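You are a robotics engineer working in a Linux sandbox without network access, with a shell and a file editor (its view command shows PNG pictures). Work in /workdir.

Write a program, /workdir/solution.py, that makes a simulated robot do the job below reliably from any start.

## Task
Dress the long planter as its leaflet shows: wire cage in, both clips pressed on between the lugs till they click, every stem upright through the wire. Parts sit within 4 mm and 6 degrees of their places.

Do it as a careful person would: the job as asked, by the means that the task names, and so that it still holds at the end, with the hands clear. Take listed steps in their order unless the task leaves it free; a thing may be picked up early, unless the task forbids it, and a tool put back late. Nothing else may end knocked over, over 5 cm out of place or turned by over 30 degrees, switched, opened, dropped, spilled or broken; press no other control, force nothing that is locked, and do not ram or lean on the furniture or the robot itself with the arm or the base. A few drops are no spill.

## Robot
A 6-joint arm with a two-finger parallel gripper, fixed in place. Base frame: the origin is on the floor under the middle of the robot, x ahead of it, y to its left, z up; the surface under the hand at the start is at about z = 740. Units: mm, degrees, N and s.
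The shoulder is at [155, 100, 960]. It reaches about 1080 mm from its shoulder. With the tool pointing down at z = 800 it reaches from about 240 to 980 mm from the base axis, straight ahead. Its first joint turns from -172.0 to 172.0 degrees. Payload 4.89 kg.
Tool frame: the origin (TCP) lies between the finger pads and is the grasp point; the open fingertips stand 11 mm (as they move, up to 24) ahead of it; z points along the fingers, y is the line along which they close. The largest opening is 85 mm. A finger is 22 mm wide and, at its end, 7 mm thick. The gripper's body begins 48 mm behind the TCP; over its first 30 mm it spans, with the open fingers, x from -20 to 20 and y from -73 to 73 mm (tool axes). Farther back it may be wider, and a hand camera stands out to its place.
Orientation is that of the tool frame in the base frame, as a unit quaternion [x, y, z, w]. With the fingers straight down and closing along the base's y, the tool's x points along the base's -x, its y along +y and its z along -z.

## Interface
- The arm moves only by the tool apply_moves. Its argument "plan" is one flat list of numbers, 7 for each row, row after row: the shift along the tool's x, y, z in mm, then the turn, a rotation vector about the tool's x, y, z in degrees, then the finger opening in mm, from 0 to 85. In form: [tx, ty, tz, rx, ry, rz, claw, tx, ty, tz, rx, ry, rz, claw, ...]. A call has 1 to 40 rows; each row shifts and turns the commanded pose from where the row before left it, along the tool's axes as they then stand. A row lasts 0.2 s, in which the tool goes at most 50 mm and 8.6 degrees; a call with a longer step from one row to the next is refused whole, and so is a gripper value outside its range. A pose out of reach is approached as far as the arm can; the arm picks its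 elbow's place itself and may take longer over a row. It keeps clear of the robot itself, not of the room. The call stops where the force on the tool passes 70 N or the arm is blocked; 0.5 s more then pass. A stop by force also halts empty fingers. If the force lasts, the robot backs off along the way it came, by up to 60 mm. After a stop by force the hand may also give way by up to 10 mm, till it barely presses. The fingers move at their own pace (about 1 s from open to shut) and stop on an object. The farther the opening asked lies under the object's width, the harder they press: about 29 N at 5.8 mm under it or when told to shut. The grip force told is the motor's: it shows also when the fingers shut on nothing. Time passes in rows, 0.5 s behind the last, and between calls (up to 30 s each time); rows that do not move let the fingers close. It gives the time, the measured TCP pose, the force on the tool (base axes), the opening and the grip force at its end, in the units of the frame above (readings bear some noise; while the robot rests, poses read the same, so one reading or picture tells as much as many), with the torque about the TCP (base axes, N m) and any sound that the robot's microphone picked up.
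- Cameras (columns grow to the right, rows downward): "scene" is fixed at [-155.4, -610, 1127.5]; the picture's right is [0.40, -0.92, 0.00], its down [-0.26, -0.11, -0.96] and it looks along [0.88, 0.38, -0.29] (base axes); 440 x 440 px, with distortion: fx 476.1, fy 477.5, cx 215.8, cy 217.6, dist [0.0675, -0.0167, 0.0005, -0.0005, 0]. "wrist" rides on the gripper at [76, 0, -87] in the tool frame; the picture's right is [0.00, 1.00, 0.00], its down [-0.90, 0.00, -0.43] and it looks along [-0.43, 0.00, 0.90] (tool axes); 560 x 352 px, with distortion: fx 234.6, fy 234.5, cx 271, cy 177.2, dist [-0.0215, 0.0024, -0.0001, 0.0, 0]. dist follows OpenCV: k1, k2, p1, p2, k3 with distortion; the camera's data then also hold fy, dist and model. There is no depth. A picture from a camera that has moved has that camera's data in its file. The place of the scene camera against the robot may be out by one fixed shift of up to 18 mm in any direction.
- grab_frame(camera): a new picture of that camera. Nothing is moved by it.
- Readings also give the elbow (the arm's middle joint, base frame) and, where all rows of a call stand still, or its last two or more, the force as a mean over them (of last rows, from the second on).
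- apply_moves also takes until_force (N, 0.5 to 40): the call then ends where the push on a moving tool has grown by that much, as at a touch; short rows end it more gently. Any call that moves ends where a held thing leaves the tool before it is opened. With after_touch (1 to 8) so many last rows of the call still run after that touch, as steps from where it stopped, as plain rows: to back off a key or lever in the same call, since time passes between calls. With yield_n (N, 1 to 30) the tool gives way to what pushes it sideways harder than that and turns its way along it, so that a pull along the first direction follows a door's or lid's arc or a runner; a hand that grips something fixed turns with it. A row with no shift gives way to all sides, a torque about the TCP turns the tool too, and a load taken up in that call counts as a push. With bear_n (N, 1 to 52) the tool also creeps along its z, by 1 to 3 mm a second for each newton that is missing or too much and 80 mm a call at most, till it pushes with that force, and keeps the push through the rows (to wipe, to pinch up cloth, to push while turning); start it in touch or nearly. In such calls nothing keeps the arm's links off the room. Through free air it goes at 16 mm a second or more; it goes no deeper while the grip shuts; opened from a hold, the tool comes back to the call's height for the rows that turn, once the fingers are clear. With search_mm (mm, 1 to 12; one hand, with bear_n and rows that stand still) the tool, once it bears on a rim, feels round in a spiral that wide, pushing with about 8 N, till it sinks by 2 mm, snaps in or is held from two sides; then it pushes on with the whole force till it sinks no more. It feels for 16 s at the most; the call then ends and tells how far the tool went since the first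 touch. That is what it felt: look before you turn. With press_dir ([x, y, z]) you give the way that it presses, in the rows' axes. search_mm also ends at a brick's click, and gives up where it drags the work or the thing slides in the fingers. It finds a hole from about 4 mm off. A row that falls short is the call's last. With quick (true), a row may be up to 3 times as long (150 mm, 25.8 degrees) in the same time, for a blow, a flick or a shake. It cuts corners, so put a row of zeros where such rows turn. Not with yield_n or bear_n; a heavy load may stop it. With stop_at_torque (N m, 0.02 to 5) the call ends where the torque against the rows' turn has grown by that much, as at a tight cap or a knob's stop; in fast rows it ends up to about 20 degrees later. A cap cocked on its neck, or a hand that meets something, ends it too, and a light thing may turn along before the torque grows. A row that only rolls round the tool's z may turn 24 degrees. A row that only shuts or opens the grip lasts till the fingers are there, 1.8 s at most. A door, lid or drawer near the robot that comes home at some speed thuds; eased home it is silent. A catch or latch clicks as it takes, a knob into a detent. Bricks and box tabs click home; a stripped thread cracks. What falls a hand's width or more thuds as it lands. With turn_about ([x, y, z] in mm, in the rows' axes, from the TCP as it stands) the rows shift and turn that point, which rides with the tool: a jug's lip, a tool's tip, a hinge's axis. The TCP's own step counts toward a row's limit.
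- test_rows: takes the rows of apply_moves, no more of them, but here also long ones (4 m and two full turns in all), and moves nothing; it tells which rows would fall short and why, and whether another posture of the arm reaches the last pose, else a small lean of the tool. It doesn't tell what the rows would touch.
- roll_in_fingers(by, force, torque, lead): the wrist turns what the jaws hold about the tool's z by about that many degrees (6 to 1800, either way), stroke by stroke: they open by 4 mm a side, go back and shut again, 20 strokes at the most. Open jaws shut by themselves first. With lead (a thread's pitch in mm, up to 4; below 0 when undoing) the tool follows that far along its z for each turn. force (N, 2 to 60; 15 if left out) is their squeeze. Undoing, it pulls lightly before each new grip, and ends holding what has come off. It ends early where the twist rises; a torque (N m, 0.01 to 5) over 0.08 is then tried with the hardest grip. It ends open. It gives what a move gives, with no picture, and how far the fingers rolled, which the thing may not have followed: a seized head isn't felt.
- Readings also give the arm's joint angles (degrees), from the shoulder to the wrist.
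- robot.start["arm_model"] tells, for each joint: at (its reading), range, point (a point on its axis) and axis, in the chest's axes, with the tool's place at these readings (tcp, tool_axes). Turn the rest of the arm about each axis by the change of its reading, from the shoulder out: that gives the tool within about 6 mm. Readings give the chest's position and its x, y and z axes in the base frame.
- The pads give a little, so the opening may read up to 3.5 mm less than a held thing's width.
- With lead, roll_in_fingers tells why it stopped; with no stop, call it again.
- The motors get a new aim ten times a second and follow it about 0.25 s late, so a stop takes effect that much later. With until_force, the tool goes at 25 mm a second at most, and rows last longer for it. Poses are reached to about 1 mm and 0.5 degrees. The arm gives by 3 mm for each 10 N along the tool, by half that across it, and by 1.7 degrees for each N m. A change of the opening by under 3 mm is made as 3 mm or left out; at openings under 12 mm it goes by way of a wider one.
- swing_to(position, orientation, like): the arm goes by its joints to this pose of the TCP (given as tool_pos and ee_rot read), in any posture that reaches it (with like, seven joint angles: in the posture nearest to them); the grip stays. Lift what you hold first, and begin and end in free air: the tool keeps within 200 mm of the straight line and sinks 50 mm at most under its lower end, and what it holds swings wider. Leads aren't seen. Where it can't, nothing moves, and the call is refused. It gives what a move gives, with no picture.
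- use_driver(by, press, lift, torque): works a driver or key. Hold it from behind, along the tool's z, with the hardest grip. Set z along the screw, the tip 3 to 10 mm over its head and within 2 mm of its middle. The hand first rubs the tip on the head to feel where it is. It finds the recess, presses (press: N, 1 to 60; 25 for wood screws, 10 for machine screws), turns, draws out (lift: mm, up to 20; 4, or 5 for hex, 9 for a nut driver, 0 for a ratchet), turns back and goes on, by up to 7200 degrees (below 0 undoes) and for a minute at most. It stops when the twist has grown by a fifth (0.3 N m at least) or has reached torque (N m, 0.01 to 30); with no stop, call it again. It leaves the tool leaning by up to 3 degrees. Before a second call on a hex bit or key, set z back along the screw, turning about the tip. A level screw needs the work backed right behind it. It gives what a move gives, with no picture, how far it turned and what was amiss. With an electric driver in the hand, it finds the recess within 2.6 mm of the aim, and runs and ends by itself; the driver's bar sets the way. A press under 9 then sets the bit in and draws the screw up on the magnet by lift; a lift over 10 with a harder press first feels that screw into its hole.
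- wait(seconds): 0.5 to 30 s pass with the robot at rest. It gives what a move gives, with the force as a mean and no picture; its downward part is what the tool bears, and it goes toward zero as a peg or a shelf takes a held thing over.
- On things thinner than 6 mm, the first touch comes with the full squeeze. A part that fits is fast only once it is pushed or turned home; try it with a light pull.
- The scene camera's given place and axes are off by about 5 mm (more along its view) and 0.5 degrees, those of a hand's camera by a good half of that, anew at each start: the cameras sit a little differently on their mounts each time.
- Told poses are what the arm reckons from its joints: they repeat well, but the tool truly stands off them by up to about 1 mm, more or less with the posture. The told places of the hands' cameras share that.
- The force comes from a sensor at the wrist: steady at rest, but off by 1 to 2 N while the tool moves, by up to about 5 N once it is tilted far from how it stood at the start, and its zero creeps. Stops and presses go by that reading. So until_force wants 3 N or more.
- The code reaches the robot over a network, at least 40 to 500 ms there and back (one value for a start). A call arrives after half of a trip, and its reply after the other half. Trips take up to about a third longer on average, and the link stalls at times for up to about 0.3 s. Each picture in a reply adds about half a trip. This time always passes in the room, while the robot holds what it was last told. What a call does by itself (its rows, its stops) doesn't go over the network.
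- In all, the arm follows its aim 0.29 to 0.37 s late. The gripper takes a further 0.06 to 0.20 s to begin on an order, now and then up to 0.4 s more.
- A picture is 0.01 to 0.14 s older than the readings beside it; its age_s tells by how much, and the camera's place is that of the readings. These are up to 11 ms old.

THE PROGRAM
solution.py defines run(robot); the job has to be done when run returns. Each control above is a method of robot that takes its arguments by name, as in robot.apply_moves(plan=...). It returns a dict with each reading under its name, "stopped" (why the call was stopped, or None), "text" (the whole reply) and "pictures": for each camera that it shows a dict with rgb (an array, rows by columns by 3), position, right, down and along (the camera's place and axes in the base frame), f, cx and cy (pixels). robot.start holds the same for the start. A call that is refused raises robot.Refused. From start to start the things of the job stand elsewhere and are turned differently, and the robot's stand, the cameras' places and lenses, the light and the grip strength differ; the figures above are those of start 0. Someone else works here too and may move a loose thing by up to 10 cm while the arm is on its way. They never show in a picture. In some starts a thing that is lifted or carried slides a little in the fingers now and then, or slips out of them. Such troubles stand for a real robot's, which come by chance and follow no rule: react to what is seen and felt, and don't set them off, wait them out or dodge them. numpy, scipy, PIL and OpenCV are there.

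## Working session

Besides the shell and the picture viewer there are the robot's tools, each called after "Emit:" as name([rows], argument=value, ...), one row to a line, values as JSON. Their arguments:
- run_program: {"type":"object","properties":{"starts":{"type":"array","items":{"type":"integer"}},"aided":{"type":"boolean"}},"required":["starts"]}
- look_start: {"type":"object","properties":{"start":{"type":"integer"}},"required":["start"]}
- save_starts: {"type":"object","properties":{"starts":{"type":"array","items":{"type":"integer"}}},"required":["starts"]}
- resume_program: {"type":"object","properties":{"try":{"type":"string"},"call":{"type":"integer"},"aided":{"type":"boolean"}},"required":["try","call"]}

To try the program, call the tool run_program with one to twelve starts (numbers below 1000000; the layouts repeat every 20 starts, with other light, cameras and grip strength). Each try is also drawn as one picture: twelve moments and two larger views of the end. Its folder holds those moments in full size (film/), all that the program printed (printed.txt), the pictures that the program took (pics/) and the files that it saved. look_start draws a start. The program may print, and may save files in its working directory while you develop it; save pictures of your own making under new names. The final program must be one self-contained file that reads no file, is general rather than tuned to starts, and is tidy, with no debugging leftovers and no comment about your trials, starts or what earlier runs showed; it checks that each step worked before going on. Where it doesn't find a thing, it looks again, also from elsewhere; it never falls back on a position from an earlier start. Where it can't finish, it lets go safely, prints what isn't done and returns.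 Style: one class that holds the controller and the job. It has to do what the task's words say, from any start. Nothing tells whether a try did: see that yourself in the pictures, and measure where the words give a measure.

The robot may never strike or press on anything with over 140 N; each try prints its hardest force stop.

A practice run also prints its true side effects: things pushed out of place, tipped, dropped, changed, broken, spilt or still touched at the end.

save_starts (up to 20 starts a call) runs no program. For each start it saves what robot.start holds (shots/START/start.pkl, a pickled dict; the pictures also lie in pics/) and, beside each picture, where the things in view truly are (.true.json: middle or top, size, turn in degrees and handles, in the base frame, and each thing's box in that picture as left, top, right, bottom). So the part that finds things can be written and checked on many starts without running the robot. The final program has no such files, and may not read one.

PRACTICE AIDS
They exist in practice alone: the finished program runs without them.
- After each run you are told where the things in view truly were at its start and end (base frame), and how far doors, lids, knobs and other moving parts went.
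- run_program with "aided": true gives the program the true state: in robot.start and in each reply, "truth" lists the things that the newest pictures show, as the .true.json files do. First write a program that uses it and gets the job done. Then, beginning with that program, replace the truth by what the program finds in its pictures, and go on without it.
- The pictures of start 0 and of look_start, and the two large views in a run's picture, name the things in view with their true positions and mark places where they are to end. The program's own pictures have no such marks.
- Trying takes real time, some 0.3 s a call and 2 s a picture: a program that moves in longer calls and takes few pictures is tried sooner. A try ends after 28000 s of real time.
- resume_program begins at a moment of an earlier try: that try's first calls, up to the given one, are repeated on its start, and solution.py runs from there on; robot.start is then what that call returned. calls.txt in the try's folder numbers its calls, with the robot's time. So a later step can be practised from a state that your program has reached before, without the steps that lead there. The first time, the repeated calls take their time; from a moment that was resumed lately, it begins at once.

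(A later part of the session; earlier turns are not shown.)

```bash
cd /workdir && wc -l src/*.py && cat src/10_head.py src/20_arm.py
```

```text
  213 src/10_head.py
  172 src/20_arm.py
  119 src/30_camera.py
  100 src/40_parts.py
  190 src/50_stems.py
  102 src/60_plan.py
  173 src/70_fit.py
  176 src/80_plant.py
   63 src/90_run.py
 1308 total
"""Dresses the long planter: wire cage in, two rim clips on, thirteen stems through the wire.

Lengths are in mm and angles in degrees. A pose is a 4 x 4 matrix in the base frame. The frames of
the planter, the cage and the clips have x along the part; a stem's frame has its origin at the
foot and z along the shaft.
"""
import functools
import itertools
from types import SimpleNamespace

import cv2
import numpy as np
from scipy import ndimage, optimize
from scipy.spatial.transform import Rotation

UP = np.array([0.0, 0.0, 1.0])

# The fixed furniture, in the bench frame, whose x points away from the robot.
BENCH_HEADING = -45.0
BENCH_X, BENCH_Y, BENCH_Z = (420.0, 850.0), (-92.0, 530.0), 740.0
EASEL_LIP, EASEL_Y, EASEL_SLOPE = (847.0, 861.0), (0.0, 435.0), 59.0
SIDE_TABLE_CORNER = (622.0, -107.0, 900.0)
SAFE_Z = 965.0

# The arm and the hand.
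CAMERA_AT, CAMERA_TILT = (76.0, 0.0, -87.5), 25.47
SHOULDER, ARM_REACH, ROLL_RANGE = (60.0, 0.0, 960.0), 808.0, 166.0
WRIST_BEHIND, WRIST_LINK, WRIST_ASIDE = 242.0, 100.0, 134.0

# The parts.
PLANTER_HALF, PLANTER_RIM, PLANTER_FLOOR, PLANTER_CORNER = (132.7, 58.3), 85.7, 5.5, 16.0
PLANTER_WALL, LUGS_X, LUGS_Y = 3.3, (95.3, 115.2), 62.5
CAGE_HALF, CAGE_DECKS, CAGE_POSTS = (121.7, 49.1), (10.0, 73.0), (45.0, 121.7)
CAGE_PITCH, CAGE_ROW = 15.0, 13.0
HANDLE_X, HANDLE_TOP = 22.5, 98.7
CLIP_HALF, CLIP_BAR, CLIP_BLOCK = (65.5, 7.0), 16.0, 33.0
CLIP_X, CLIP_SEAT = 105.2, 74.5
CAGE_GRIP, CAGE_WIDTH, CLIP_GRIP, CLIP_WIDTH = 102.0, 47.6, 24.5, 28.0

# A stem's head is given by its radius at some heights over the foot.
HEADS = {
    "dahlia": ((170, 8), (171, 22), (176, 25.5), (186, 23), (195, 16), (200, 5)),
    "orange": ((156, 4), (159, 12), (164, 20.5), (167, 20), (176, 10)),
    "sprig": ((140, 5), (143, 14), (150, 18), (175, 16), (190, 10), (200, 3)),
    "white": ((128, 5), (131, 14), (137, 20.5), (143, 18), (147, 10)),
    "red": ((110, 4), (114, 11), (123, 20.5), (131, 18), (136, 10)),
}
STEM_RADIUS, STEM_WIDTH, STAND_FLOOR, STAND_TOP, STAND_MARGIN = 2.5, 5, 5.0, 46.0, 19.0

# Ways to hold a stem by its shaft: the tool's slant against the shaft, and the grip's height over the foot.
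GRASPS = {
    "dahlia": ((45, 130), (55, 138), (35, 120), (65, 144)),
    "orange": ((45, 126), (55, 130), (35, 114), (65, 138)),
    "sprig": ((45, 124), (35, 119), (55, 128)),
    "white": ((45, 106), (55, 113), (65, 116)),
    "red": ((55, 100), (48, 98.5)),
}
FOOT_BLUR = 1.5
GRIP_ACROSS, GRIP_DEPTH, PARTED, BACK_OFF = -6.0, 5.0, 15, 50.0
RETREAT = ((0, 0), (0.3, 0), (0.6, 0), (1, 0), (1, 30), (1, 60))

# A stem cannot balance on its foot, so it is set down leaning a little towards a corner of its cell.
REST_FOOT, REST_LEAN = 1.2, 1.5
MOST_OFF, MOST_TILT = 4.0, 6.0

# How long the robot goes on trying, in seconds.
PATIENCE = 2700

# The leaflet's stems in its order: the kind and the cells. The planter's y points away from the robot.
LEAFLET = [
    ("dahlia", [(0.0, 0.0)]),
    ("orange", [(45.0, 0.0), (-45.0, 0.0)]),
    ("sprig", [(90.0, 0.0), (-90.0, 0.0)]),
    ("white", [(22.5, 39.0), (22.5, -39.0), (-22.5, 39.0), (-22.5, -39.0)]),
    ("red", [(67.5, 39.0), (-67.5, 39.0), (67.5, -39.0), (-67.5, -39.0)]),
]

# Layers of a picture that bring out one kind of thing, from the logarithms of red, green and blue.
LAYERS = {
    "grey": lambda r, g, b: (r + g + b) / 3,
    "warm": lambda r, g, b: 1.5 * r - 0.8 * b,
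    "red": lambda r, g, b: r,
    "wire": lambda r, g, b: g - r,
    "yellow": lambda r, g, b: g - b,
    "shaft": lambda r, g, b: np.maximum(g - 0.6 * r - 0.4 * b - 1.2 * np.maximum(b - r, 0), 0),
}

# How a part's outline stands out from afar, given a layer's values inside, on and outside it; the
# least ratings of that, and of the part's match from close by.
OUTLINES = {
    "cage": SimpleNamespace(layer="wire", half=CAGE_HALF, top=CAGE_DECKS[1] + 1, rough=0.4, sure=0.16,
                            contrast=lambda inner, on, outer: np.tanh((on - outer) / 0.1)),
    "planter": SimpleNamespace(layer="grey", half=PLANTER_HALF, top=PLANTER_RIM + 1, rough=0.5, sure=0.5,
                               contrast=lambda inner, on, outer: np.tanh((on - inner) / 0.3) + np.tanh((on - outer) / 0.3)),
    "clip": SimpleNamespace(layer="warm", half=CLIP_HALF, top=CLIP_BAR, rough=0.45, sure=0.48,
                            contrast=lambda inner, on, outer: np.tanh((outer - inner) / 0.6)),
}


def unit(v):
    return v / np.linalg.norm(v, axis=-1, keepdims=True)


def turn(rotvec):
    return Rotation.from_rotvec(np.asarray(rotvec, float), degrees=True).as_matrix()


def pose(at=(0, 0, 0), axes=np.eye(3)):
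    out = np.eye(4)
    out[:3, :3], out[:3, 3] = axes, at
    return out


def flat(x, y, z, yaw=0.0):
    return pose((x, y, z), turn(UP * yaw))


def nudge(step):
    """The pose for a shift and a rotation vector, given as six numbers."""
    return pose(step[:3], turn(step[3:]))


def carry(frame, points):
    return np.asarray(points, float) @ frame[:3, :3].T + frame[:3, 3]


def heading(angle):
    return np.array([np.cos(np.radians(angle)), np.sin(np.radians(angle)), 0.0])


def bearing(v):
    return np.degrees(np.arctan2(v[1], v[0]))


def wrap(angle, period=360.0):
    return (angle + period / 2) % period - period / 2


def along_lines(lines, spacing):
    """Points and tangents spread over line segments."""
    points, tangents = [], []
    for a, b in np.asarray(lines, float):
        count = max(1, round(np.linalg.norm(b - a) / spacing))
        points += [a + (b - a) * (i + 0.5) / count for i in range(count)]
        tangents += [unit(b - a)] * count
    return np.array(points), np.array(tangents)


def rectangle(half, z, corner=0.0):
    """The sides of a level rectangle, counterclockwise, without its corners."""
    (a, b), c = half, corner
    return [((-a + c, -b, z), (a - c, -b, z)), ((a, -b + c, z), (a, b - c, z)),
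            ((a - c, b, z), (-a + c, b, z)), ((-a, b - c, z), (-a, -b + c, z))]


def rotation_vector(axes):
    return Rotation.from_matrix(axes).as_rotvec(degrees=True)


def tilt(frame):
    return np.degrees(np.arccos(np.clip(frame[2, 2], -1, 1)))


def standing(foot, axis, facing):
    """A stem's pose from its foot and its axis, with x towards the bearing `facing`."""
    y = unit(np.cross(axis, heading(facing)))
    return pose(foot, np.column_stack([np.cross(y, unit(axis)), y, unit(axis)]))


def pointing_down(at, yaw, pitch=0.0):
    """The tool with its camera behind it as it faces `yaw`, the fingers swung forward by `pitch`."""
    return pose(at, turn(UP * yaw) @ turn((0, 180 - pitch, 0)))


def facing_away(frame):
    """Of a part's two like poses, the one whose y points away from the robot."""
    return frame if frame[:3, 1] @ heading(BENCH_HEADING) > 0 else frame @ flat(0, 0, 0, 180)


def distance(a, b):
    return np.linalg.norm((a - b)[:3, 3])


def nearest_cell(point):
    """The middle of the mesh's cell round a point, in the cage's frame."""
    rows = np.floor(point[1] / CAGE_ROW) + np.array([0, 1])
    cells = [((np.round(point[0] / CAGE_PITCH - row % 2 / 2) + row % 2 / 2) * CAGE_PITCH, row * CAGE_ROW) for row in rows]
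    return min(cells, key=lambda cell: np.linalg.norm(point[:2] - cell))


def widest(kind):
    """The height and the radius of a head where it is widest."""
    return max(HEADS[kind], key=lambda ring: ring[1])


def shifted(frame, by):
    return pose(by) @ frame


def outside(a, b):
    """The signed distance from a right-angled corner, given those from its two faces."""
    return np.hypot(np.maximum(a, 0), np.maximum(b, 0)) + np.minimum(np.maximum(a, b), 0)


AROUND = unit(np.array([way for way in itertools.product((-1, 0, 1), repeat=3) if any(way)]))
MOUNT = pose(CAMERA_AT, turn((0, -CAMERA_TILT, 0)) @ turn(UP * 90))
BENCH = flat(0, 0, 0, BENCH_HEADING)
inv = np.linalg.inv


class PlanterDresser:
    """Holds the arm's controller, the camera work and the steps of the job."""

    def __init__(self, robot):
        self.robot = robot
        self.clicks = self.reaches = 0
        self.absorb(robot.start)
        self.aim, self.opening = self.tool, 85.0
        self.held = None
        self.mount_error = np.eye(4)
        self.wires = self.cage_wires()
        self.planter = self.cage = self.spare = None
        self.clipped, self.stems, self.stands = [], [], []

    # ------------------------------------------------------------------ the arm

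    def absorb(self, reply):
        self.reply = reply
        self.tool = pose(reply["tool_pos"], Rotation.from_quat(reply["ee_rot"]).as_matrix())
        self.gap = reply["finger_gap"]
        self.clicks += "snap" in reply["text"]

    def attempt(self, goals, pace, **options):
        """Leads the tool through the poses, `pace` mm a row. Tells why it was stopped, or None."""
        path = [self.aim]
        for goal in goals:
            start = path[-1]
            shift, swing = (goal - start)[:3, 3], rotation_vector(start[:3, :3].T @ goal[:3, :3])
            count = int(max(np.linalg.norm(shift) / pace, np.linalg.norm(swing) / min(8, pace / 2.5))) + 1
            path += [pose(start[:3, 3] + shift * part, start[:3, :3] @ turn(swing * part))
                     for part in np.arange(1, count + 1) / count]
        steps = [inv(a) @ b for a, b in zip(path, path[1:])]
        rows = [[*step[:3, 3], *rotation_vector(step[:3, :3]), self.opening] for step in steps]
        for first in range(0, len(rows), 40):
            self.absorb(self.robot.apply_moves(plan=np.ravel(rows[first:first + 40]).tolist(), **options))
            if self.reply["stopped"]:
                self.aim = self.tool
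                return self.reply["stopped"]
        # Rows count from the arm's own aim, which is not told. The pose reached scatters round it.
        miss = inv(path[-1]) @ self.tool
        miss = np.r_[miss[:3, 3], rotation_vector(miss[:3, :3])]
        self.aim = path[-1] @ nudge(0.35 * miss) if np.linalg.norm(miss) < 3 else self.tool
        return None

    def move(self, *goals, pace=45.0):
        stopped = self.attempt(goals, pace)
        if stopped:
            raise RuntimeError(f"the arm was stopped: {stopped}")

    def feel(self, goals, pace, force):
        """Moves till the push has grown by `force`. Tells whether something was met."""
        stopped = self.attempt(goals, pace, until_force=force)
        if stopped and "held" in stopped:
            raise RuntimeError(f"the arm was stopped: {stopped}")
        return bool(stopped)

    def grip(self, opening):
        self.opening = float(opening)
        self.absorb(self.robot.apply_moves(plan=[0.0] * 6 + [self.opening]))
        if opening > 0:
            self.held = None

    @staticmethod
    def roll_of(tool):
        """How far the hand is turned about the vertical from facing the bench."""
        return wrap(bearing(np.cross(tool[:3, 1], UP)) - BENCH_HEADING)

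    def pulled_in(self, tool, pivot, axis):
        """The pose, turned about a line by no more than it takes to bring it within reach, or None."""
        for angle in sorted(np.arange(-40, 41, 2), key=abs):
            turned = pose(pivot, turn(unit(axis) * angle)) @ pose(-pivot) @ tool
            if self.in_reach(turned):
                return turned
        return None

    def raised(self, tool):
        """The pose, lifted as far as needed for the hand and its load to pass over all that stands."""
        load = [carry(self.held.hold, self.held.underside)] if self.held else []
        points = carry(tool, np.vstack([self.hand_points(round(self.gap)), *load]))
        lowest = points[points[:, 2].argmin()]
        lift = UP * max(0.0, SAFE_Z - lowest[2])
        tool, lowest = shifted(tool, lift), lowest + lift
        wrist = self.wrist(tool)[0][0]
        leaning = self.pulled_in(tool, lowest, np.cross(wrist - lowest, SHOULDER - wrist))
        return tool if leaning is None else leaning

    def travel(self, goal, pace=45.0):
        """Goes up, across and down to a pose, turning the wrist the way that its range allows."""
        ends = self.raised(self.tool), self.raised(goal)
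        rolls = [self.roll_of(end) for end in ends]
        first, last = (turn(-UP * roll) @ end[:3, :3] for roll, end in zip(rolls, ends))
        swing = rotation_vector(first.T @ last)
        count = int(max(abs(rolls[1] - rolls[0]), np.linalg.norm(swing)) / 21) + 1
        across = [self.raised(pose(ends[0][:3, 3] + part * (ends[1] - ends[0])[:3, 3],
                                   turn(UP * np.interp(part, (0, 1), rolls)) @ first @ turn(swing * part)))
                  for part in np.arange(count + 1) / count]
        self.move(*across, goal, pace=pace)

    # ------------------------------------------------------------------ room for the hand

    @staticmethod
    def fingertip(gap):
        return np.interp(gap, (0, 36, 48, 85), (24, 21.5, 20.5, 11))

    @functools.cache
    def hand_points(self, gap):
        """Points on the fingers, the gripper, the camera and the wrist, in the tool frame."""
        tip, pad = self.fingertip(gap), gap / 2
        out, back = np.interp(gap, (0, 37, 85), (62, 67, 69)), np.interp(gap, (0, 37, 85), (-64, -73, -87))
        finger = [(tip, -11, 11, pad, pad + 7), (tip - 12, -11, 11, pad, pad + 10), (tip - 36, -11, 11, pad, pad + 12),
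                  (tip - 45, -14, 14, pad, pad + 30), (back + 4, -14, 14, 30, out), (back - 6, -14, 14, 30, out)]
        link = [(tip - 40, -20, 20, pad, pad + 14), (-78, -20, 20, 0, 22)]
        body = [(-78, -32, 32, 0, 40), (-100, -37, 37, 0, 38), (-200, -40, 40, 0, 40), (-300, -45, 45, 0, 45)]
        camera = [(-84, 37, 96, 0, 14), (-116, 37, 96, 0, 14)]
        plug = [(-80, -54, -31, 0, 20), (-125, -54, -31, 0, 20)]
        points = []
        for sections, spacing in ((finger, 6), (link, 12), (body, 24), (camera, 16), (plug, 15)):
            sections = np.array(sections, float)
            for z in np.linspace(sections[0, 0], sections[-1, 0], round(np.ptp(sections[:, 0]) / spacing) + 1):
                x0, x1, y0, y1 = (np.interp(-z, -sections[:, 0], column) for column in sections.T[1:])
                points += [(x, side * y, z) for x in np.linspace(x0, x1, 4) for y in np.linspace(y0, y1, 3) for side in (1, -1)]
        return np.array(points)

    @staticmethod
    def wrist(tool):
        """The middles of the two wrist joints before the last, how far the arm stretches and the last joint's angle."""
        out = carry(tool, -WRIST_BEHIND * UP) - SHOULDER
        aside = heading(bearing(out) + np.degrees(np.arccos(min(WRIST_ASIDE / np.hypot(*out[:2]), 1))))
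        link = unit(np.cross(aside, tool[:3, 2]))
        second = out + WRIST_LINK * link
        first = second - WRIST_ASIDE * aside
        return np.array([first, second]) + SHOULDER, np.linalg.norm(first), bearing(link @ tool[:3, :3])

    def in_reach(self, tool):
        """Whether the arm can get there, with its last joint turned the short way from facing the bench."""
        _, stretch, joint = self.wrist(tool)
        return stretch < ARM_REACH and abs(joint) < ROLL_RANGE and abs(joint - self.roll_of(tool)) < 90

    def obstacles(self, without=None):
        """Upright blocks round all that stands on the bench, as rows of: top's middle, yaw, half sizes, rounding."""
        blocks = list(self.stands)
        for stem in self.stems:
            if stem is not without:
                firm = 0.7 if stem.kind == "sprig" else 1.0
                blocks += [(*carry(stem.pose, UP * height), 0, 0, 0, firm * radius)
                           for height, radius in HEADS[stem.kind] if height >= widest(stem.kind)[0]]
        parts = [(0, 0, PLANTER_FLOOR + CAGE_DECKS[1] + 1, *CAGE_HALF)]
        for side in (1, -1):
            parts += [(0, side * PLANTER_HALF[1], PLANTER_RIM, PLANTER_HALF[0], 2),
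                      (side * PLANTER_HALF[0], 0, PLANTER_RIM, 2, PLANTER_HALF[1]),
                      (side * HANDLE_X, 0, PLANTER_FLOOR + HANDLE_TOP + 1, 1.5, 13),
                      (side * CLIP_X, 0, CLIP_SEAT + CLIP_BAR, *CLIP_HALF[::-1]),
                      (side * CLIP_X, 0, CLIP_SEAT + CLIP_BLOCK, 7, 14)]
        yaw = np.radians(bearing(self.planter[:3, 0]))
        # Brushing the planter harms less than brushing a stem, so its parts are taken a little smaller.
        return np.array(blocks + [(*carry(self.planter, part[:3]) - 3 * UP, yaw, *part[3:], 0) for part in parts])

    def clearance(self, tool, points, blocks):
        """The least distance from the wrist and from points in the tool frame to the blocks and the furniture."""
        points = np.vstack([carry(tool, points)] + [joint + 60 * AROUND for joint in self.wrist(tool)[0]])
        x, y, z = carry(inv(BENCH), points).T
        slope = np.radians(EASEL_SLOPE)
        easel = np.max([EASEL_LIP[0] - x, EASEL_Y[0] - y, y - EASEL_Y[1],
                        (z - EASEL_LIP[1]) * np.cos(slope) - (x - EASEL_LIP[0]) * np.sin(slope)], 0)
        side_table = np.max([SIDE_TABLE_CORNER[0] - x, y - SIDE_TABLE_CORNER[1], z - SIDE_TABLE_CORNER[2]], 0)
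        least = min(easel.min() - 2, side_table.min() - 8, z.min() - BENCH_Z)
        for *top, yaw, long, short, rounding in blocks:
            reach = long + short + rounding + 20
            near = points[(z < top[2] + 20) & (np.abs(points[:, 0] - top[0]) < reach)] - top
            if len(near):
                along = np.abs(near[:, 0] * np.cos(yaw) + near[:, 1] * np.sin(yaw)) - long
                across = np.abs(near[:, 1] * np.cos(yaw) - near[:, 0] * np.sin(yaw)) - short
                least = min(least, outside(outside(along, across) - rounding, near[:, 2]).min())
        return least
```

```bash
cd /workdir && cat src/30_camera.py src/40_parts.py
```

```text
    # ------------------------------------------------------------------ pictures

    def make_view(self, picture):
        """A wrist picture with its camera's told pose; rows that the fingers may hide are left out."""
        left, _, right = np.linalg.svd(np.array([picture["right"], picture["down"], picture["along"]]).T)
        return SimpleNamespace(
            log=np.log(picture["rgb"].astype(np.float32) + 12), told=pose(picture["position"], left @ right),
            focal=np.array([picture["f"], picture["fy"]]), centre=np.array([picture["cx"], picture["cy"]]),
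            dist=picture["dist"], last_row=picture["cy"] + 0.13 * picture["fy"], layers={})

    def camera(self, view):
        return view.told @ self.mount_error

    def project(self, view, points):
        """Pixels of points in the base frame, and the pixels per mm at each of them."""
        local = carry(inv(self.camera(view)), points)
        depth = np.maximum(local[..., 2:], 1.0)
        xy = np.clip(local[..., :2] / depth, -2, 2)
        r2 = (xy ** 2).sum(-1, keepdims=True)
        pixels = xy * (1 + view.dist[0] * r2 + view.dist[1] * r2 ** 2) * view.focal + view.centre
        return pixels, view.focal[0] / depth

    @staticmethod
    def in_sight(view, pixels):
        """From 0 outside the picture or behind the fingers to 1 well within it."""
        x, y = pixels[..., 0], pixels[..., 1]
        return np.clip(np.min([x, y, view.log.shape[1] - 1 - x, view.last_row - y], 0) / 6, 0, 1)

    def seen_mean(self, view, points, values, weights=1.0):
        """The mean of the values at those points that are in sight. It shrinks if they are few."""
        weights = weights * self.in_sight(view, self.project(view, points)[0])
        return (values * weights).sum(-1) / np.maximum(weights.sum(-1), 0.3 * weights.shape[-1])

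    @staticmethod
    def sample(view, layer, blur, pixels):
        if (layer, blur) not in view.layers:
            smooth = cv2.GaussianBlur(LAYERS[layer](*np.moveaxis(view.log, 2, 0)), (0, 0), blur)
            view.layers[layer, blur] = cv2.resize(smooth, None, fx=3, fy=3, interpolation=cv2.INTER_CUBIC)
        index = np.moveaxis(pixels[..., ::-1], -1, 0) * 3 + 1
        return ndimage.map_coordinates(view.layers[layer, blur], index, order=1, mode="nearest")

    def across(self, view, layer, blur, points, tangents, reach):
        """A layer's values on lines and `reach` pixels to their left and right, as seen from above."""
        pixels = self.project(view, points)[0]
        way = self.project(view, points + tangents)[0] - pixels
        side = way[..., ::-1] * (1, -1) / (np.linalg.norm(way, axis=-1, keepdims=True) + 1e-9) * reach
        return self.sample(view, layer, blur, np.stack([pixels + side, pixels, pixels - side]))

    @staticmethod
    def climb(score, steps, rounds=30):
        """The numbers near zero at which the score is highest; `steps` gives their sizes."""
        axes = np.diag(np.asarray(steps, float))

        def slope(x):
            return np.array([score(x @ axes - 0.2 * axis) - score(x @ axes + 0.2 * axis) for axis in axes]) / 0.4

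        best = optimize.minimize(lambda x: -score(x @ axes), np.zeros(len(axes)), jac=slope, method="SLSQP",
                                 bounds=[(-15, 15)] * len(axes), options={"maxiter": rounds, "ftol": 1e-3})
        return best.x @ axes

    def search_outline(self, view, layer, half, z, contrast, count=1):
        """The best places for a level rectangle at height z, as (score, pose) pairs.

        `contrast` rates the values inside, on and outside one of its sides.
        """
        cell, reach, size = 2.0, 3, 200
        grid = np.dstack([*np.mgrid[-size:size + 1, -size:size + 1] * cell, np.zeros((2 * size + 1,) * 2)])
        middle = BENCH @ flat(np.mean(BENCH_X), np.mean(BENCH_Y), z)
        pixels = self.project(view, carry(middle, grid))[0]
        plan = np.float32([self.sample(view, layer, 0.8, pixels), self.in_sight(view, pixels),
                           self.on_bench(carry(middle, grid))]).transpose(1, 2, 0)
        found = []
        for yaw in range(0, 180, 3):
            turned = cv2.warpAffine(plan, cv2.getRotationMatrix2D((size, size), -yaw, 1), plan.shape[:2])
            top, seen, allowed = turned.transpose(2, 0, 1)
            sides = []
            for axis in (0, 1):
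                for sign in (1, -1):
                    rating = contrast(np.roll(top, sign * reach, axis), top, np.roll(top, -sign * reach, axis)) * seen
                    rating = ndimage.uniform_filter1d(rating, round(1.8 * half[1 - axis] / cell), 1 - axis)
                    sides.append(np.roll(rating, -sign * round(half[axis] / cell), axis))
            ends, flanks = sides[0] + sides[1], sides[2] + sides[3] + 2 * np.minimum(sides[2], sides[3])
            score = (ends + flanks) / 6 * allowed
            for _ in range(count):
                row, column = np.unravel_index(score.argmax(), score.shape)
                found.append((score[row, column],
                              middle @ flat(0, 0, BENCH_Z - z, yaw) @ pose(grid[row, column])))
                cv2.circle(score, (int(column), int(row)), round(half[0] / cell), 0, -1)
        best = []
        for score, frame in sorted(found, key=lambda item: -item[0]):
            if all(np.linalg.norm((frame - other)[:3, 3]) > half[0] for _, other in best):
                best.append((score, frame))
        return best[:count]

    @staticmethod
    def on_bench(points):
        x, y, _ = np.moveaxis(carry(inv(BENCH), points), -1, 0)
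        return (x > BENCH_X[0]) & (x < BENCH_X[1]) & (y > BENCH_Y[0]) & (y < BENCH_Y[1])

    def snap(self):
        return self.make_view(self.robot.grab_frame(camera="wrist")["pictures"]["wrist"])

    def viewpoint(self, target, yaw, slant, distance=200.0):
        """A tool pose from which the camera, facing `yaw`, sees the target `slant` off the vertical."""
        ray = heading(yaw) * np.sin(np.radians(slant)) - UP * np.cos(np.radians(slant))
        tool = pointing_down((0, 0, 0), yaw, slant - 14)
        tool = shifted(tool, target - ray * distance - carry(tool, CAMERA_AT))
        return shifted(tool, ray / ray[2] * (self.raised(tool) - tool)[2, 3])

    def look(self, target, yaw, slant, distance=200.0):
        self.travel(self.viewpoint(target, yaw, slant, distance))
        return self.snap()

    def overviews(self):
        """Pictures of the whole bench, each from elsewhere."""
        middle = carry(BENCH, (np.mean(BENCH_X) - 20, np.mean(BENCH_Y), BENCH_Z))
        for yaw, slant in ((0, 12), (0, 25), (35, 12), (-35, 12)):
            yield self.look(middle, BENCH_HEADING + yaw, slant, 560)

    # ------------------------------------------------------------------ cage, planter and clips

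    @staticmethod
    def cage_wires():
        """The cage's stout frame and the mesh of its top deck, as points and tangents."""
        low, top = CAGE_DECKS
        frame = rectangle(CAGE_HALF, low) + rectangle(CAGE_HALF, top)
        for side in (-1, 1):
            frame += [((side * x, y, low), (side * x, y, top)) for x in CAGE_POSTS for y in (-CAGE_HALF[1], CAGE_HALF[1])]
            frame += [((side * HANDLE_X, -11, HANDLE_TOP), (side * HANDLE_X, 11, HANDLE_TOP))]
        radius = CAGE_PITCH / 3 ** 0.5
        mesh = []
        for row in range(-4, 5):
            for column in range(-9, 9):
                cell = np.array([(column + row % 2 / 2) * CAGE_PITCH, row * 1.5 * radius, top])
                mesh += [(cell + radius * heading(a), cell + radius * heading(a + 60)) for a in (-30, 30, 90)]
        points, tangents = along_lines(mesh, 4.0)
        inside = (np.abs(points[:, :2]) < np.array(CAGE_HALF) - 4).all(1)
        return [np.vstack([stout, fine[inside]]) for stout, fine in zip(along_lines(frame, 4.0), (points, tangents))]

    def cage_match(self, views, frame, blur):
        """How well the pictures show the cage's wires, green or glinting, at this pose, from 0 to 1."""
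        points, tangents = carry(frame, self.wires[0]), self.wires[1] @ frame[:3, :3].T
        total = 0.0
        for view in views:
            left, on, right = self.across(view, "wire", blur, points, tangents, 1.5 + 1.5 * blur)
            green = on - (left + right) / 2
            left, on, right = self.across(view, "grey", blur, points, tangents, 1.5 + 1.5 * blur)
            glint = np.maximum(on - np.maximum(left, right), 0)
            total += self.seen_mean(view, points, np.tanh(6 * green + 2 * glint))
        return total / len(views)

    def fit_flat(self, match, views, frame, reach=0, swing=0):
        """Slides and turns a part about the vertical till it matches the pictures best.

        With `reach` and `swing`, all places that many mm and degrees round the given one are tried first.
        """
        shifts = np.arange(-reach, reach + 1, 2)
        trials = [frame @ flat(x, y, 0, yaw) for x in shifts for y in shifts for yaw in np.arange(-swing, swing + 1, 1.5)]
        frame = max(trials, key=lambda trial: match(views, trial, 1.2))
        for blur in (1.2, 0.7):
            step = self.climb(lambda s: 100 * match(views, frame @ flat(s[0], s[1], 0, s[2]), blur), (1, 1, 0.5))
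            frame = frame @ flat(step[0], step[1], 0, step[2])
        return frame, match(views, frame, 0.7)

    def calibrate(self, views, frame):
        """Finds how the camera truly sits on the hand, from views of the cage from several sides."""
        self.mount_error = np.eye(4)
        frame = self.fit_flat(self.cage_match, views[:1], frame, 10, 3)[0]
        rows, places = [], []
        for view in views:
            place = self.fit_flat(self.cage_match, [view], frame, 16)[0][:3, 3]
            ray = place + UP * CAGE_DECKS[1] - view.told[:3, 3]
            shift = view.told[:3, :3] - np.outer(ray / ray[2], view.told[2, :3])
            rows.append(np.c_[-shift[:2], np.eye(2)])
            places.append(place[:2])
        guess = np.linalg.lstsq(np.vstack(rows + [0.2 * np.eye(3, 5)]), np.r_[np.ravel(places), 0, 0, 0], rcond=None)[0]
        frame = pose((*guess[3:], BENCH_Z), frame[:3, :3])
        state = np.r_[guess[:3], np.zeros(7)]
        spread = np.array([3, 3, 4, 0.5, 0.5, 0.5, 99, 99, 0.5, 99])

        def score(values, blur):
            self.mount_error = nudge(values[:6])
            return 100 * self.cage_match(views, frame @ flat(*values[6:]), blur) - 0.05 * np.sum((values / spread) ** 2)

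        for blur in (1.2, 0.7):
            state = state + self.climb(lambda s: score(state + s, blur), (1, 1, 1, 0.25, 0.25, 0.25, 1, 1, 1, 0.5), 60)
        self.mount_error = nudge(state[:6])
        return frame @ flat(*state[6:])

    def planter_match(self, views, frame, blur):
        """How well the pictures show the planter's bright rim and dark lugs at this pose, but for those under a clip."""
        def bare(points):
            return np.all([np.abs(points[:, 0] - side * CLIP_X) > 16 for side in self.clipped] + [points[:, 2] > 0], 0)

        rim, rim_way = along_lines(rectangle(PLANTER_HALF, PLANTER_RIM, PLANTER_CORNER), 4.0)
        lugs, lug_way = along_lines([((sx * x, sy * (LUGS_Y - 1.5), PLANTER_RIM - 1), (sx * x, sy * (LUGS_Y + 1.5), PLANTER_RIM - 1))
                                     for x in LUGS_X for sx in (-1, 1) for sy in (-1, 1)], 1.5)
        inward = np.cross(UP, rim_way) * PLANTER_WALL / 2
        total = 0.0
        for view in views:
            for edge, sign in ((carry(frame, rim + inward), -1), (carry(frame, rim - inward), 1)):
                left, _, right = self.across(view, "grey", blur, edge, rim_way @ frame[:3, :3].T, blur)
                rise = np.tanh(sign * (left - right) * 5)
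                total += self.seen_mean(view, edge, np.maximum(rise, -0.3 * rise), bare(rim) * (1 + np.abs(rim_way[:, 1])))
            left, on, right = self.across(view, "grey", blur, carry(frame, lugs), lug_way @ frame[:3, :3].T, 2.5 + blur)
            total += self.seen_mean(view, carry(frame, lugs), np.tanh((left + right) / 2 - on), bare(lugs))
        return total / len(views) / (3 if len(self.clipped) < 2 else 2)

    def clip_match(self, views, frame, blur):
        """How well pictures from above show the dark outline of a clip at this pose."""
        points, tangents = along_lines(rectangle(CLIP_HALF, CLIP_BAR - 1, 1.0), 2.0)
        weights = np.where(np.abs(tangents[:, 1]) > 0.5, 3.0, np.abs(points[:, 0]) > 20)
        total = 0.0
        for view in views:
            inside, _, outside = self.across(view, "red", blur, carry(frame, points), tangents @ frame[:3, :3].T, blur)
            contrast = (np.exp(outside) - np.exp(inside)) / np.median(np.exp(outside))
            total += np.average(np.tanh(contrast * 2), weights=weights)
        return total / len(views)
```

```bash
cd /workdir && cat src/50_stems.py src/60_plan.py
```

```text
    # ------------------------------------------------------------------ finding stems

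    def shaft_rating(self, view, points, tangent, blur):
        """How much the picture looks like the middle of a shaft at these points, from 0 to 1."""
        pixels, scale = self.project(view, points)
        left, on, right = self.across(view, "shaft", blur, points, tangent, scale * (STEM_RADIUS + 1) + blur)
        rating = np.tanh(np.maximum(on - (left + right) / 2 - 0.3 * np.abs(left - right), 0) * 3)
        return rating * self.in_sight(view, pixels)

    def fit_shaft(self, views, stem, heights, seen=None, blurs=(2.0, 1.0)):
        """Shifts and tilts a stem's pose till its shaft matches at these heights, of which each view has `seen` some."""
        seen = np.ones((len(views), len(heights))) if seen is None else seen
        middle = pose(UP * heights.mean())

        def moved(s):
            return stem @ middle @ nudge([s[0], s[1], 0, s[2], s[3], 0]) @ inv(middle)

        def ratings(trial, blur):
            return seen * [self.shaft_rating(view, carry(trial, heights[:, None] * UP), trial[:3, 2], blur) for view in views]

        for blur in blurs:
            stem = moved(self.climb(lambda s: 100 * ratings(moved(s), blur).sum() / max(seen.sum(), 1) - 0.01 * s @ s,
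                                    (1, 1, 1.5, 1.5)))
        return stem, ratings(stem, blurs[-1]).sum(1) / np.maximum(seen.sum(1), 1)

    def shaft_candidates(self, views, middle, reach):
        """Places round `middle` where all pictures show an upright shaft over the stand's top."""
        cell = 2.0
        grid = np.mgrid[-reach:reach:cell, -reach:reach:cell].transpose(1, 2, 0) + middle[:2]
        votes = np.zeros((len(views),) + grid.shape[:2])
        for vote, view in zip(votes, views):
            for height in range(50, 110, 6):
                points = np.dstack([grid, np.full(vote.shape, BENCH_Z + STAND_FLOOR + height)])
                vote += self.shaft_rating(view, points, UP, 1.5) / 10
        score = np.sqrt(votes).mean(0) ** 2
        peaks = (score == ndimage.maximum_filter(score, 7)) & (score > 0.06)
        return [flat(*place, BENCH_Z + STAND_FLOOR) for place in grid[peaks][np.argsort(-score[peaks])][:25]]

    def head_rating(self, view, stem, kind):
        """The share of the place of this kind's head that has its colour, or None if it is out of sight."""
        (low, _), (high, _) = HEADS[kind][0], HEADS[kind][-1]
        spots = [(0, 0, 0)] + [radius * heading(a) for radius in (5, 10) for a in range(0, 360, 45)]
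        pixels = self.project(view, carry(stem, np.array(spots) + UP * (low + high) / 2))[0]
        if not self.in_sight(view, pixels).all():
            return None
        wire, yellow, grey = (self.sample(view, layer, 1.0, pixels) for layer in ("wire", "yellow", "grey"))
        red, green = -wire, 0.6 * wire + 0.4 * yellow
        return np.mean({
            "dahlia": (red > 0.35) & (red < 1.2) & (yellow < 0.17),
            "orange": (red > 0.65) & (yellow > 0.1),
            "sprig": (green > 0.06) & (red < 0.02),
            "white": 0.8 * ((green < 0.08) & (red < 0.25) & (grey > np.median(view.log) - 0.4)),
            "red": (red > 0.85) & (yellow < 0.15),
        }[kind])

    def name_stem(self, views, stem):
        """The kind whose head the pictures show on this shaft, and how surely."""
        votes = {}
        for kind in HEADS:
            ratings = [rating for view in views if (rating := self.head_rating(view, stem, kind)) is not None]
            votes[kind] = np.mean(np.sqrt(ratings)) ** 2 if len(ratings) > 1 else 0.0
        kind = max(votes, key=votes.get)
        return kind, votes[kind]

    def stems_in(self, views, middle):
        """The stems that stand round `middle` outside the planter."""
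        found = []
        for place in self.shaft_candidates(views, middle, 200):
            stem, _ = self.fit_shaft(views, place, np.arange(STAND_TOP, 108, 2))
            kind, _ = self.name_stem(views, stem)
            stem, ratings = self.fit_shaft(views, stem, np.arange(STAND_TOP, HEADS[kind][0][0] - 8, 2), blurs=(1.0,))
            kind, sureness = self.name_stem(views, stem)
            shaft = np.mean(np.sqrt(ratings)) ** 2 * (2.5 if kind == "sprig" else 1)
            if shaft > 0.18 and sureness > 0.45 and tilt(stem) < 9 and not self.over_planter(stem[:3, 3]):
                found.append(SimpleNamespace(kind=kind, pose=stem, score=shaft * sureness, cell=None, missed=[]))
        return found

    # ------------------------------------------------------------------ measuring stems

    def over_planter(self, point):
        return (np.abs(carry(inv(self.planter), point)[:2]) < PLANTER_HALF).all()

    def bare_heights(self, stem):
        """The heights over the foot at which a standing stem's shaft can be seen."""
        return np.arange(6 if self.over_planter(stem.pose[:3, 3]) else STAND_TOP, HEADS[stem.kind][0][0] - 4, 2.0)

    def visible(self, eye, points, stem):
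        """Which points of a stem no head, no other shaft and no part of the planter hides from the eye."""
        def at(z):
            part = np.maximum((z - points[..., 2:]) / (eye[2] - points[..., 2:]), 0)
            return points + part * (eye - points), part[..., 0] > 0

        crossing, below = at(self.planter[2, 3] + PLANTER_RIM)
        x, y, _ = np.moveaxis(np.abs(carry(inv(self.planter), crossing)), -1, 0)
        inside = (x < CLIP_X - CLIP_HALF[1] - 3) & (y < PLANTER_HALF[1] - 4)
        beyond = (x > PLANTER_HALF[0] + 4) | (y > PLANTER_HALF[1] + 4)
        clear = ~below | (inside if self.over_planter(stem.pose[:3, 3]) else beyond)
        rays = unit(points - eye)
        for other in self.stems:
            foot, axis = other.pose[:3, 3], other.pose[:3, 2]
            for height, radius in HEADS[other.kind]:
                crossing, below = at(foot[2] + height)
                clear &= ~below | (np.linalg.norm(crossing - foot - axis * height, axis=-1) > radius + 2)
            if other is not stem:
                normal = np.cross(axis, rays)
                height = (np.cross(eye - foot, rays) * normal).sum(-1) / (normal ** 2).sum(-1)
                clear &= (np.abs(unit(normal) @ (foot - eye)) > 6.5) | (height < 0) | (height > HEADS[other.kind][0][0])
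        return clear

    @staticmethod
    def insight(eye, stem, heights):
        """What a view of a shaft at these heights tells about the places of its foot and of its point 100 mm up."""
        ray = carry(stem, UP * 70) - eye
        side = unit(np.cross(UP, ray))[:2]
        rows = np.hstack([np.outer(1 - heights / 100, side), np.outer(heights / 100, side)])
        return rows.T @ rows * np.hypot(*unit(ray)[:2]) * 250 ** 2 / (ray @ ray)

    @staticmethod
    def doubt(insights):
        """About how many mm a fit to views with these insights may be off."""
        return np.trace(inv(sum(insights) + 1e-3 * np.eye(4))) ** 0.5

    def viewpoints_for(self, stem):
        """Tool poses for looking at a standing stem: the pair that tells most, then the best additions."""
        heights = self.bare_heights(stem)
        points = carry(stem.pose, heights[:, None] * UP)
        tools, insights = [], []
        for roll in range(-150, 151, 15):
            for slant in (22, 34, 46):
                tool = self.viewpoint(points.mean(0), BENCH_HEADING + roll, slant)
                if self.in_reach(tool) and self.clearance(tool, self.hand_points(85), []) > 20:
                    eye = carry(tool, CAMERA_AT)
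                    tools.append(tool)
                    insights.append(self.insight(eye, stem.pose, heights[self.visible(eye, points, stem)]) * (1 - abs(roll) / 900))

        def doubt(chosen):
            return self.doubt([insights[i] for i in chosen])

        chosen = sorted(min(itertools.combinations(range(len(tools)), 2), key=doubt),
                        key=lambda i: abs(self.roll_of(tools[i]) - self.roll_of(self.tool)))
        while len(chosen) < 5:
            chosen.append(min(set(range(len(tools))) - set(chosen), key=lambda i: doubt(chosen + [i])))
        return [tools[i] for i in chosen]

    def refit_stem(self, stem, views, reach):
        """Fits a standing stem to the pictures, within `reach` of its cell or place. Tells whether they show it well."""
        heights, eyes = self.bare_heights(stem), [view.told[:3, 3] for view in views]
        deck = CAGE_DECKS[1]
        pivot = carry(self.cage, (*stem.cell, deck)) if stem.cell else carry(stem.pose, UP * deck)
        steps = range(-reach, reach + 1, 2)
        shifts = np.array([(x, y, 0) for x in steps for y in steps if np.hypot(x, y) < reach + 0.5])
        axes = unit(UP + 0.06 * np.array([(x, y, 0) for x in range(-2, 3) for y in range(-2, 3)]))
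        points = pivot + shifts[:, None, None] + axes[:, None] * (heights[::3, None] - deck)
        score = -0.003 * np.linalg.norm(shifts, axis=1)[:, None]
        for view, eye in zip(views, eyes):
            seen = self.visible(eye, points[:, [len(axes) // 2]], stem)
            score = score + np.mean(self.shaft_rating(view, points, UP, 2.0) * seen, -1) ** 0.5 / len(views)
        shift, axis = np.unravel_index(score.argmax(), score.shape)
        fitted = standing(pivot + shifts[shift] - axes[axis] * deck, axes[axis], 0)
        for blur in (2.0, 1.0):
            points = carry(fitted, heights[:, None] * UP)
            seen = np.array([self.visible(eye, points, stem) * self.in_sight(view, self.project(view, points)[0])
                             for view, eye in zip(views, eyes)])
            fitted, ratings = self.fit_shaft(views, fitted, heights, seen, (blur,))
        shown = ratings > (0.09 if stem.kind == "sprig" else 0.15)
        doubt = self.doubt([self.insight(eye, fitted, heights[(row > 0.5) & good]) for eye, row, good in zip(eyes, seen, shown)])
        self.debug = ratings, seen.sum(1), doubt
        if doubt > 2.2 or tilt(fitted) > 20 or np.linalg.norm(carry(fitted, UP * deck) - pivot) > reach + 1.5:
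            return False
        stem.pose = fitted @ pose(UP * (stem.pose - fitted)[2, 3])
        return True

    def measure_stem(self, stem, content=lambda: True):
        """Looks at a standing stem from side after side, till it shows well and the result is `content`.

        Updates its pose and those of its neighbours. Gives the views, or None if it is not there.
        """
        views, there = [], False
        for tool in self.viewpoints_for(stem):
            self.travel(tool)
            views.append(self.snap())
            there = len(views) > 1 and self.refit_stem(stem, views, 6 if stem.cell else 14)
            if there and (content() or len(views) > 3):
                break
        if not (there or self.refit_stem(stem, views, 24)):
            return None
        for other in self.stems:
            if 0 < distance(other.pose, stem.pose) < 80:
                self.refit_stem(other, views, 6 if other.cell else 14)
        return views

    # ------------------------------------------------------------------ choosing grasps

    def grip_point(self):
        """Where a shaft is held, in the tool frame: near the corner of the pads, so that the fingers stay short of the mesh."""
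        return np.array([GRIP_ACROSS, 0, self.fingertip(STEM_WIDTH) - GRIP_DEPTH])

    def hold_for(self, slant, height):
        """A held stem's pose in the tool frame. Its x points to the side on which the hand is."""
        return pose(self.grip_point(), turn((0, slant, 0)) @ turn((180, 0, 0))) @ pose(-UP * height)

    def ways(self, stages, hold, side):
        """Tool poses from a grip out into the open: with the stem passing through its stages, and without it."""
        carrying = [standing(stage[:3, 3], stage[:3, 2], side) @ inv(hold) for stage in stages]
        back = BACK_OFF / np.hypot(*hold[:2, 2])
        leaving = [shifted(carrying[0] @ pose(-UP * back * part), UP * rise) for part, rise in RETREAT]
        return ([self.pulled_in(tool, stage[:3, 3], stage[:3, 2]) for tool, stage in zip(carrying, stages)],
                [self.pulled_in(tool, stages[0][:3, 3], stages[0][:3, 2]) for tool in leaving])

    def approach(self, stages, hold, blocks):
        """The ways to and from a stem that leave the hand most room."""
        shut, parted = self.hand_points(STEM_WIDTH), self.hand_points(PARTED)

        def worth(room, tool):
            return min(room, 10) + 0.1 * min(room, 20) - abs(self.roll_of(tool)) / 150

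        def roughly(side):
            tool = standing(stages[0][:3, 3], stages[0][:3, 2], side) @ inv(hold)
            swept = np.vstack([parted, parted - UP * BACK_OFF])
            return worth(self.clearance(tool, swept, blocks), tool) if self.in_reach(tool) else -99.0

        def fully(side):
            carrying, leaving = self.ways(stages, hold, side)
            if any(tool is None for tool in carrying + leaving):
                return SimpleNamespace(worth=-99.0, room=-99.0)
            room = min([self.clearance(tool, shut, blocks) for tool in carrying]
                       + [self.clearance(tool, parted, blocks) for tool in leaving])
            return SimpleNamespace(worth=worth(room, carrying[0]), room=room, side=side, carrying=carrying, leaving=leaving)

        sides = sorted(range(0, 360, 10), key=roughly)[-3:]
        sides = [max(range(side - 6, side + 7, 2), key=roughly) for side in sides]
        return max(map(fully, set(sides)), key=lambda way: way.worth)

    def way_for(self, stages, hold, without=None):
        way = self.approach(stages, hold, self.obstacles(without))
        if way.room < -12:
            raise RuntimeError("there is no room for the hand")
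        return way

    def in_cell(self, cell, towards, foot, lean, rise=0.0):
        """A stem's pose in a cell, `rise` over the floor, its foot shifted and its shaft leaning one way."""
        axis = UP * np.cos(np.radians(lean)) + heading(towards) * np.sin(np.radians(lean))
        return self.cage @ standing(np.array([*cell, rise]) + heading(towards) * foot, axis, towards)

    def at_rest(self, cell, lean=REST_LEAN):
        """The far row rests away from the robot and the others towards it, which leaves most room between them."""
        return self.in_cell(cell, 90 if cell[1] > 0 else -90, REST_FOOT, lean)

    def passing_lean(self, kind, cell):
        """The bearing and the lean that keep a stem's head clearest of the planted heads as it goes through its cell."""
        height, radius = widest(kind)
        heads = [(carry(inv(self.cage) @ stem.pose, UP * widest(stem.kind)[0]), widest(stem.kind)[1])
                 for stem in self.stems if stem.cell not in (None, cell) and widest(stem.kind)[0] >= height]

        def cost(option):
            slope = heading(option[0])[:2] * np.tan(np.radians(option[1]))
            gaps = [np.linalg.norm(cell + slope * (at[2] - CAGE_DECKS[1]) - at[:2]) - radius - other for at, other in heads]
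            return sum(max(6 - gap, 0) ** 2 for gap in gaps) + 0.5 * option[1]

        return min(itertools.product(range(0, 360, 30), (0, 4, 8)), key=cost)

    def let_in(self, kind, cell):
        """A stem's stages from its rest up: upright till its foot is over the lower deck, then leaning in the upper one."""
        towards, lean = self.passing_lean(kind, cell)
        stages = [self.at_rest(cell), self.in_cell(cell, 0, 0, 0, 15)]
        for rise in (17, 45, 73, 90):
            foot = -max(CAGE_DECKS[1] - rise, 0) * np.tan(np.radians(lean))
            stages.append(self.in_cell(cell, towards, foot, lean, rise))
        return stages

    def cell_of(self, stem):
        """The cell of the upper deck through which a planted stem goes."""
        return nearest_cell(carry(inv(self.cage) @ stem.pose, UP * CAGE_DECKS[1]))

    def drawn_out(self, stem):
        """A stem's stages from where it stands up into the open."""
        if not stem.cell:
            return [stem.pose @ pose(UP * rise) for rise in (0, 45, 90)]
        cell = self.cell_of(stem)
        astray = np.linalg.norm((inv(self.cage) @ stem.pose)[:2, 3] - cell) > 8
        return [stem.pose, *[stem.pose @ pose(UP * 14)] * int(astray), *self.let_in(stem.kind, cell)[1:]]

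    def choose(self, stems, *routes):
        """The stem and the grasp that leave most room on these routes, each of which gives a stem's stages."""
        options = []
        for rank, grasp in enumerate(GRASPS[stems[0].kind]):
            hold = self.hold_for(*grasp)
            for stem in stems:
                rooms = [self.approach(route(stem), hold, self.obstacles(stem)).room for route in routes]
                worth = min(*rooms, 7) + 0.02 * np.minimum(rooms, 20).sum() - 0.3 * rank - 5 * stem.missed.count(grasp)
                options.append((worth, stem, grasp, min(rooms)))
        return max(options, key=lambda option: option[0])[1:]
```

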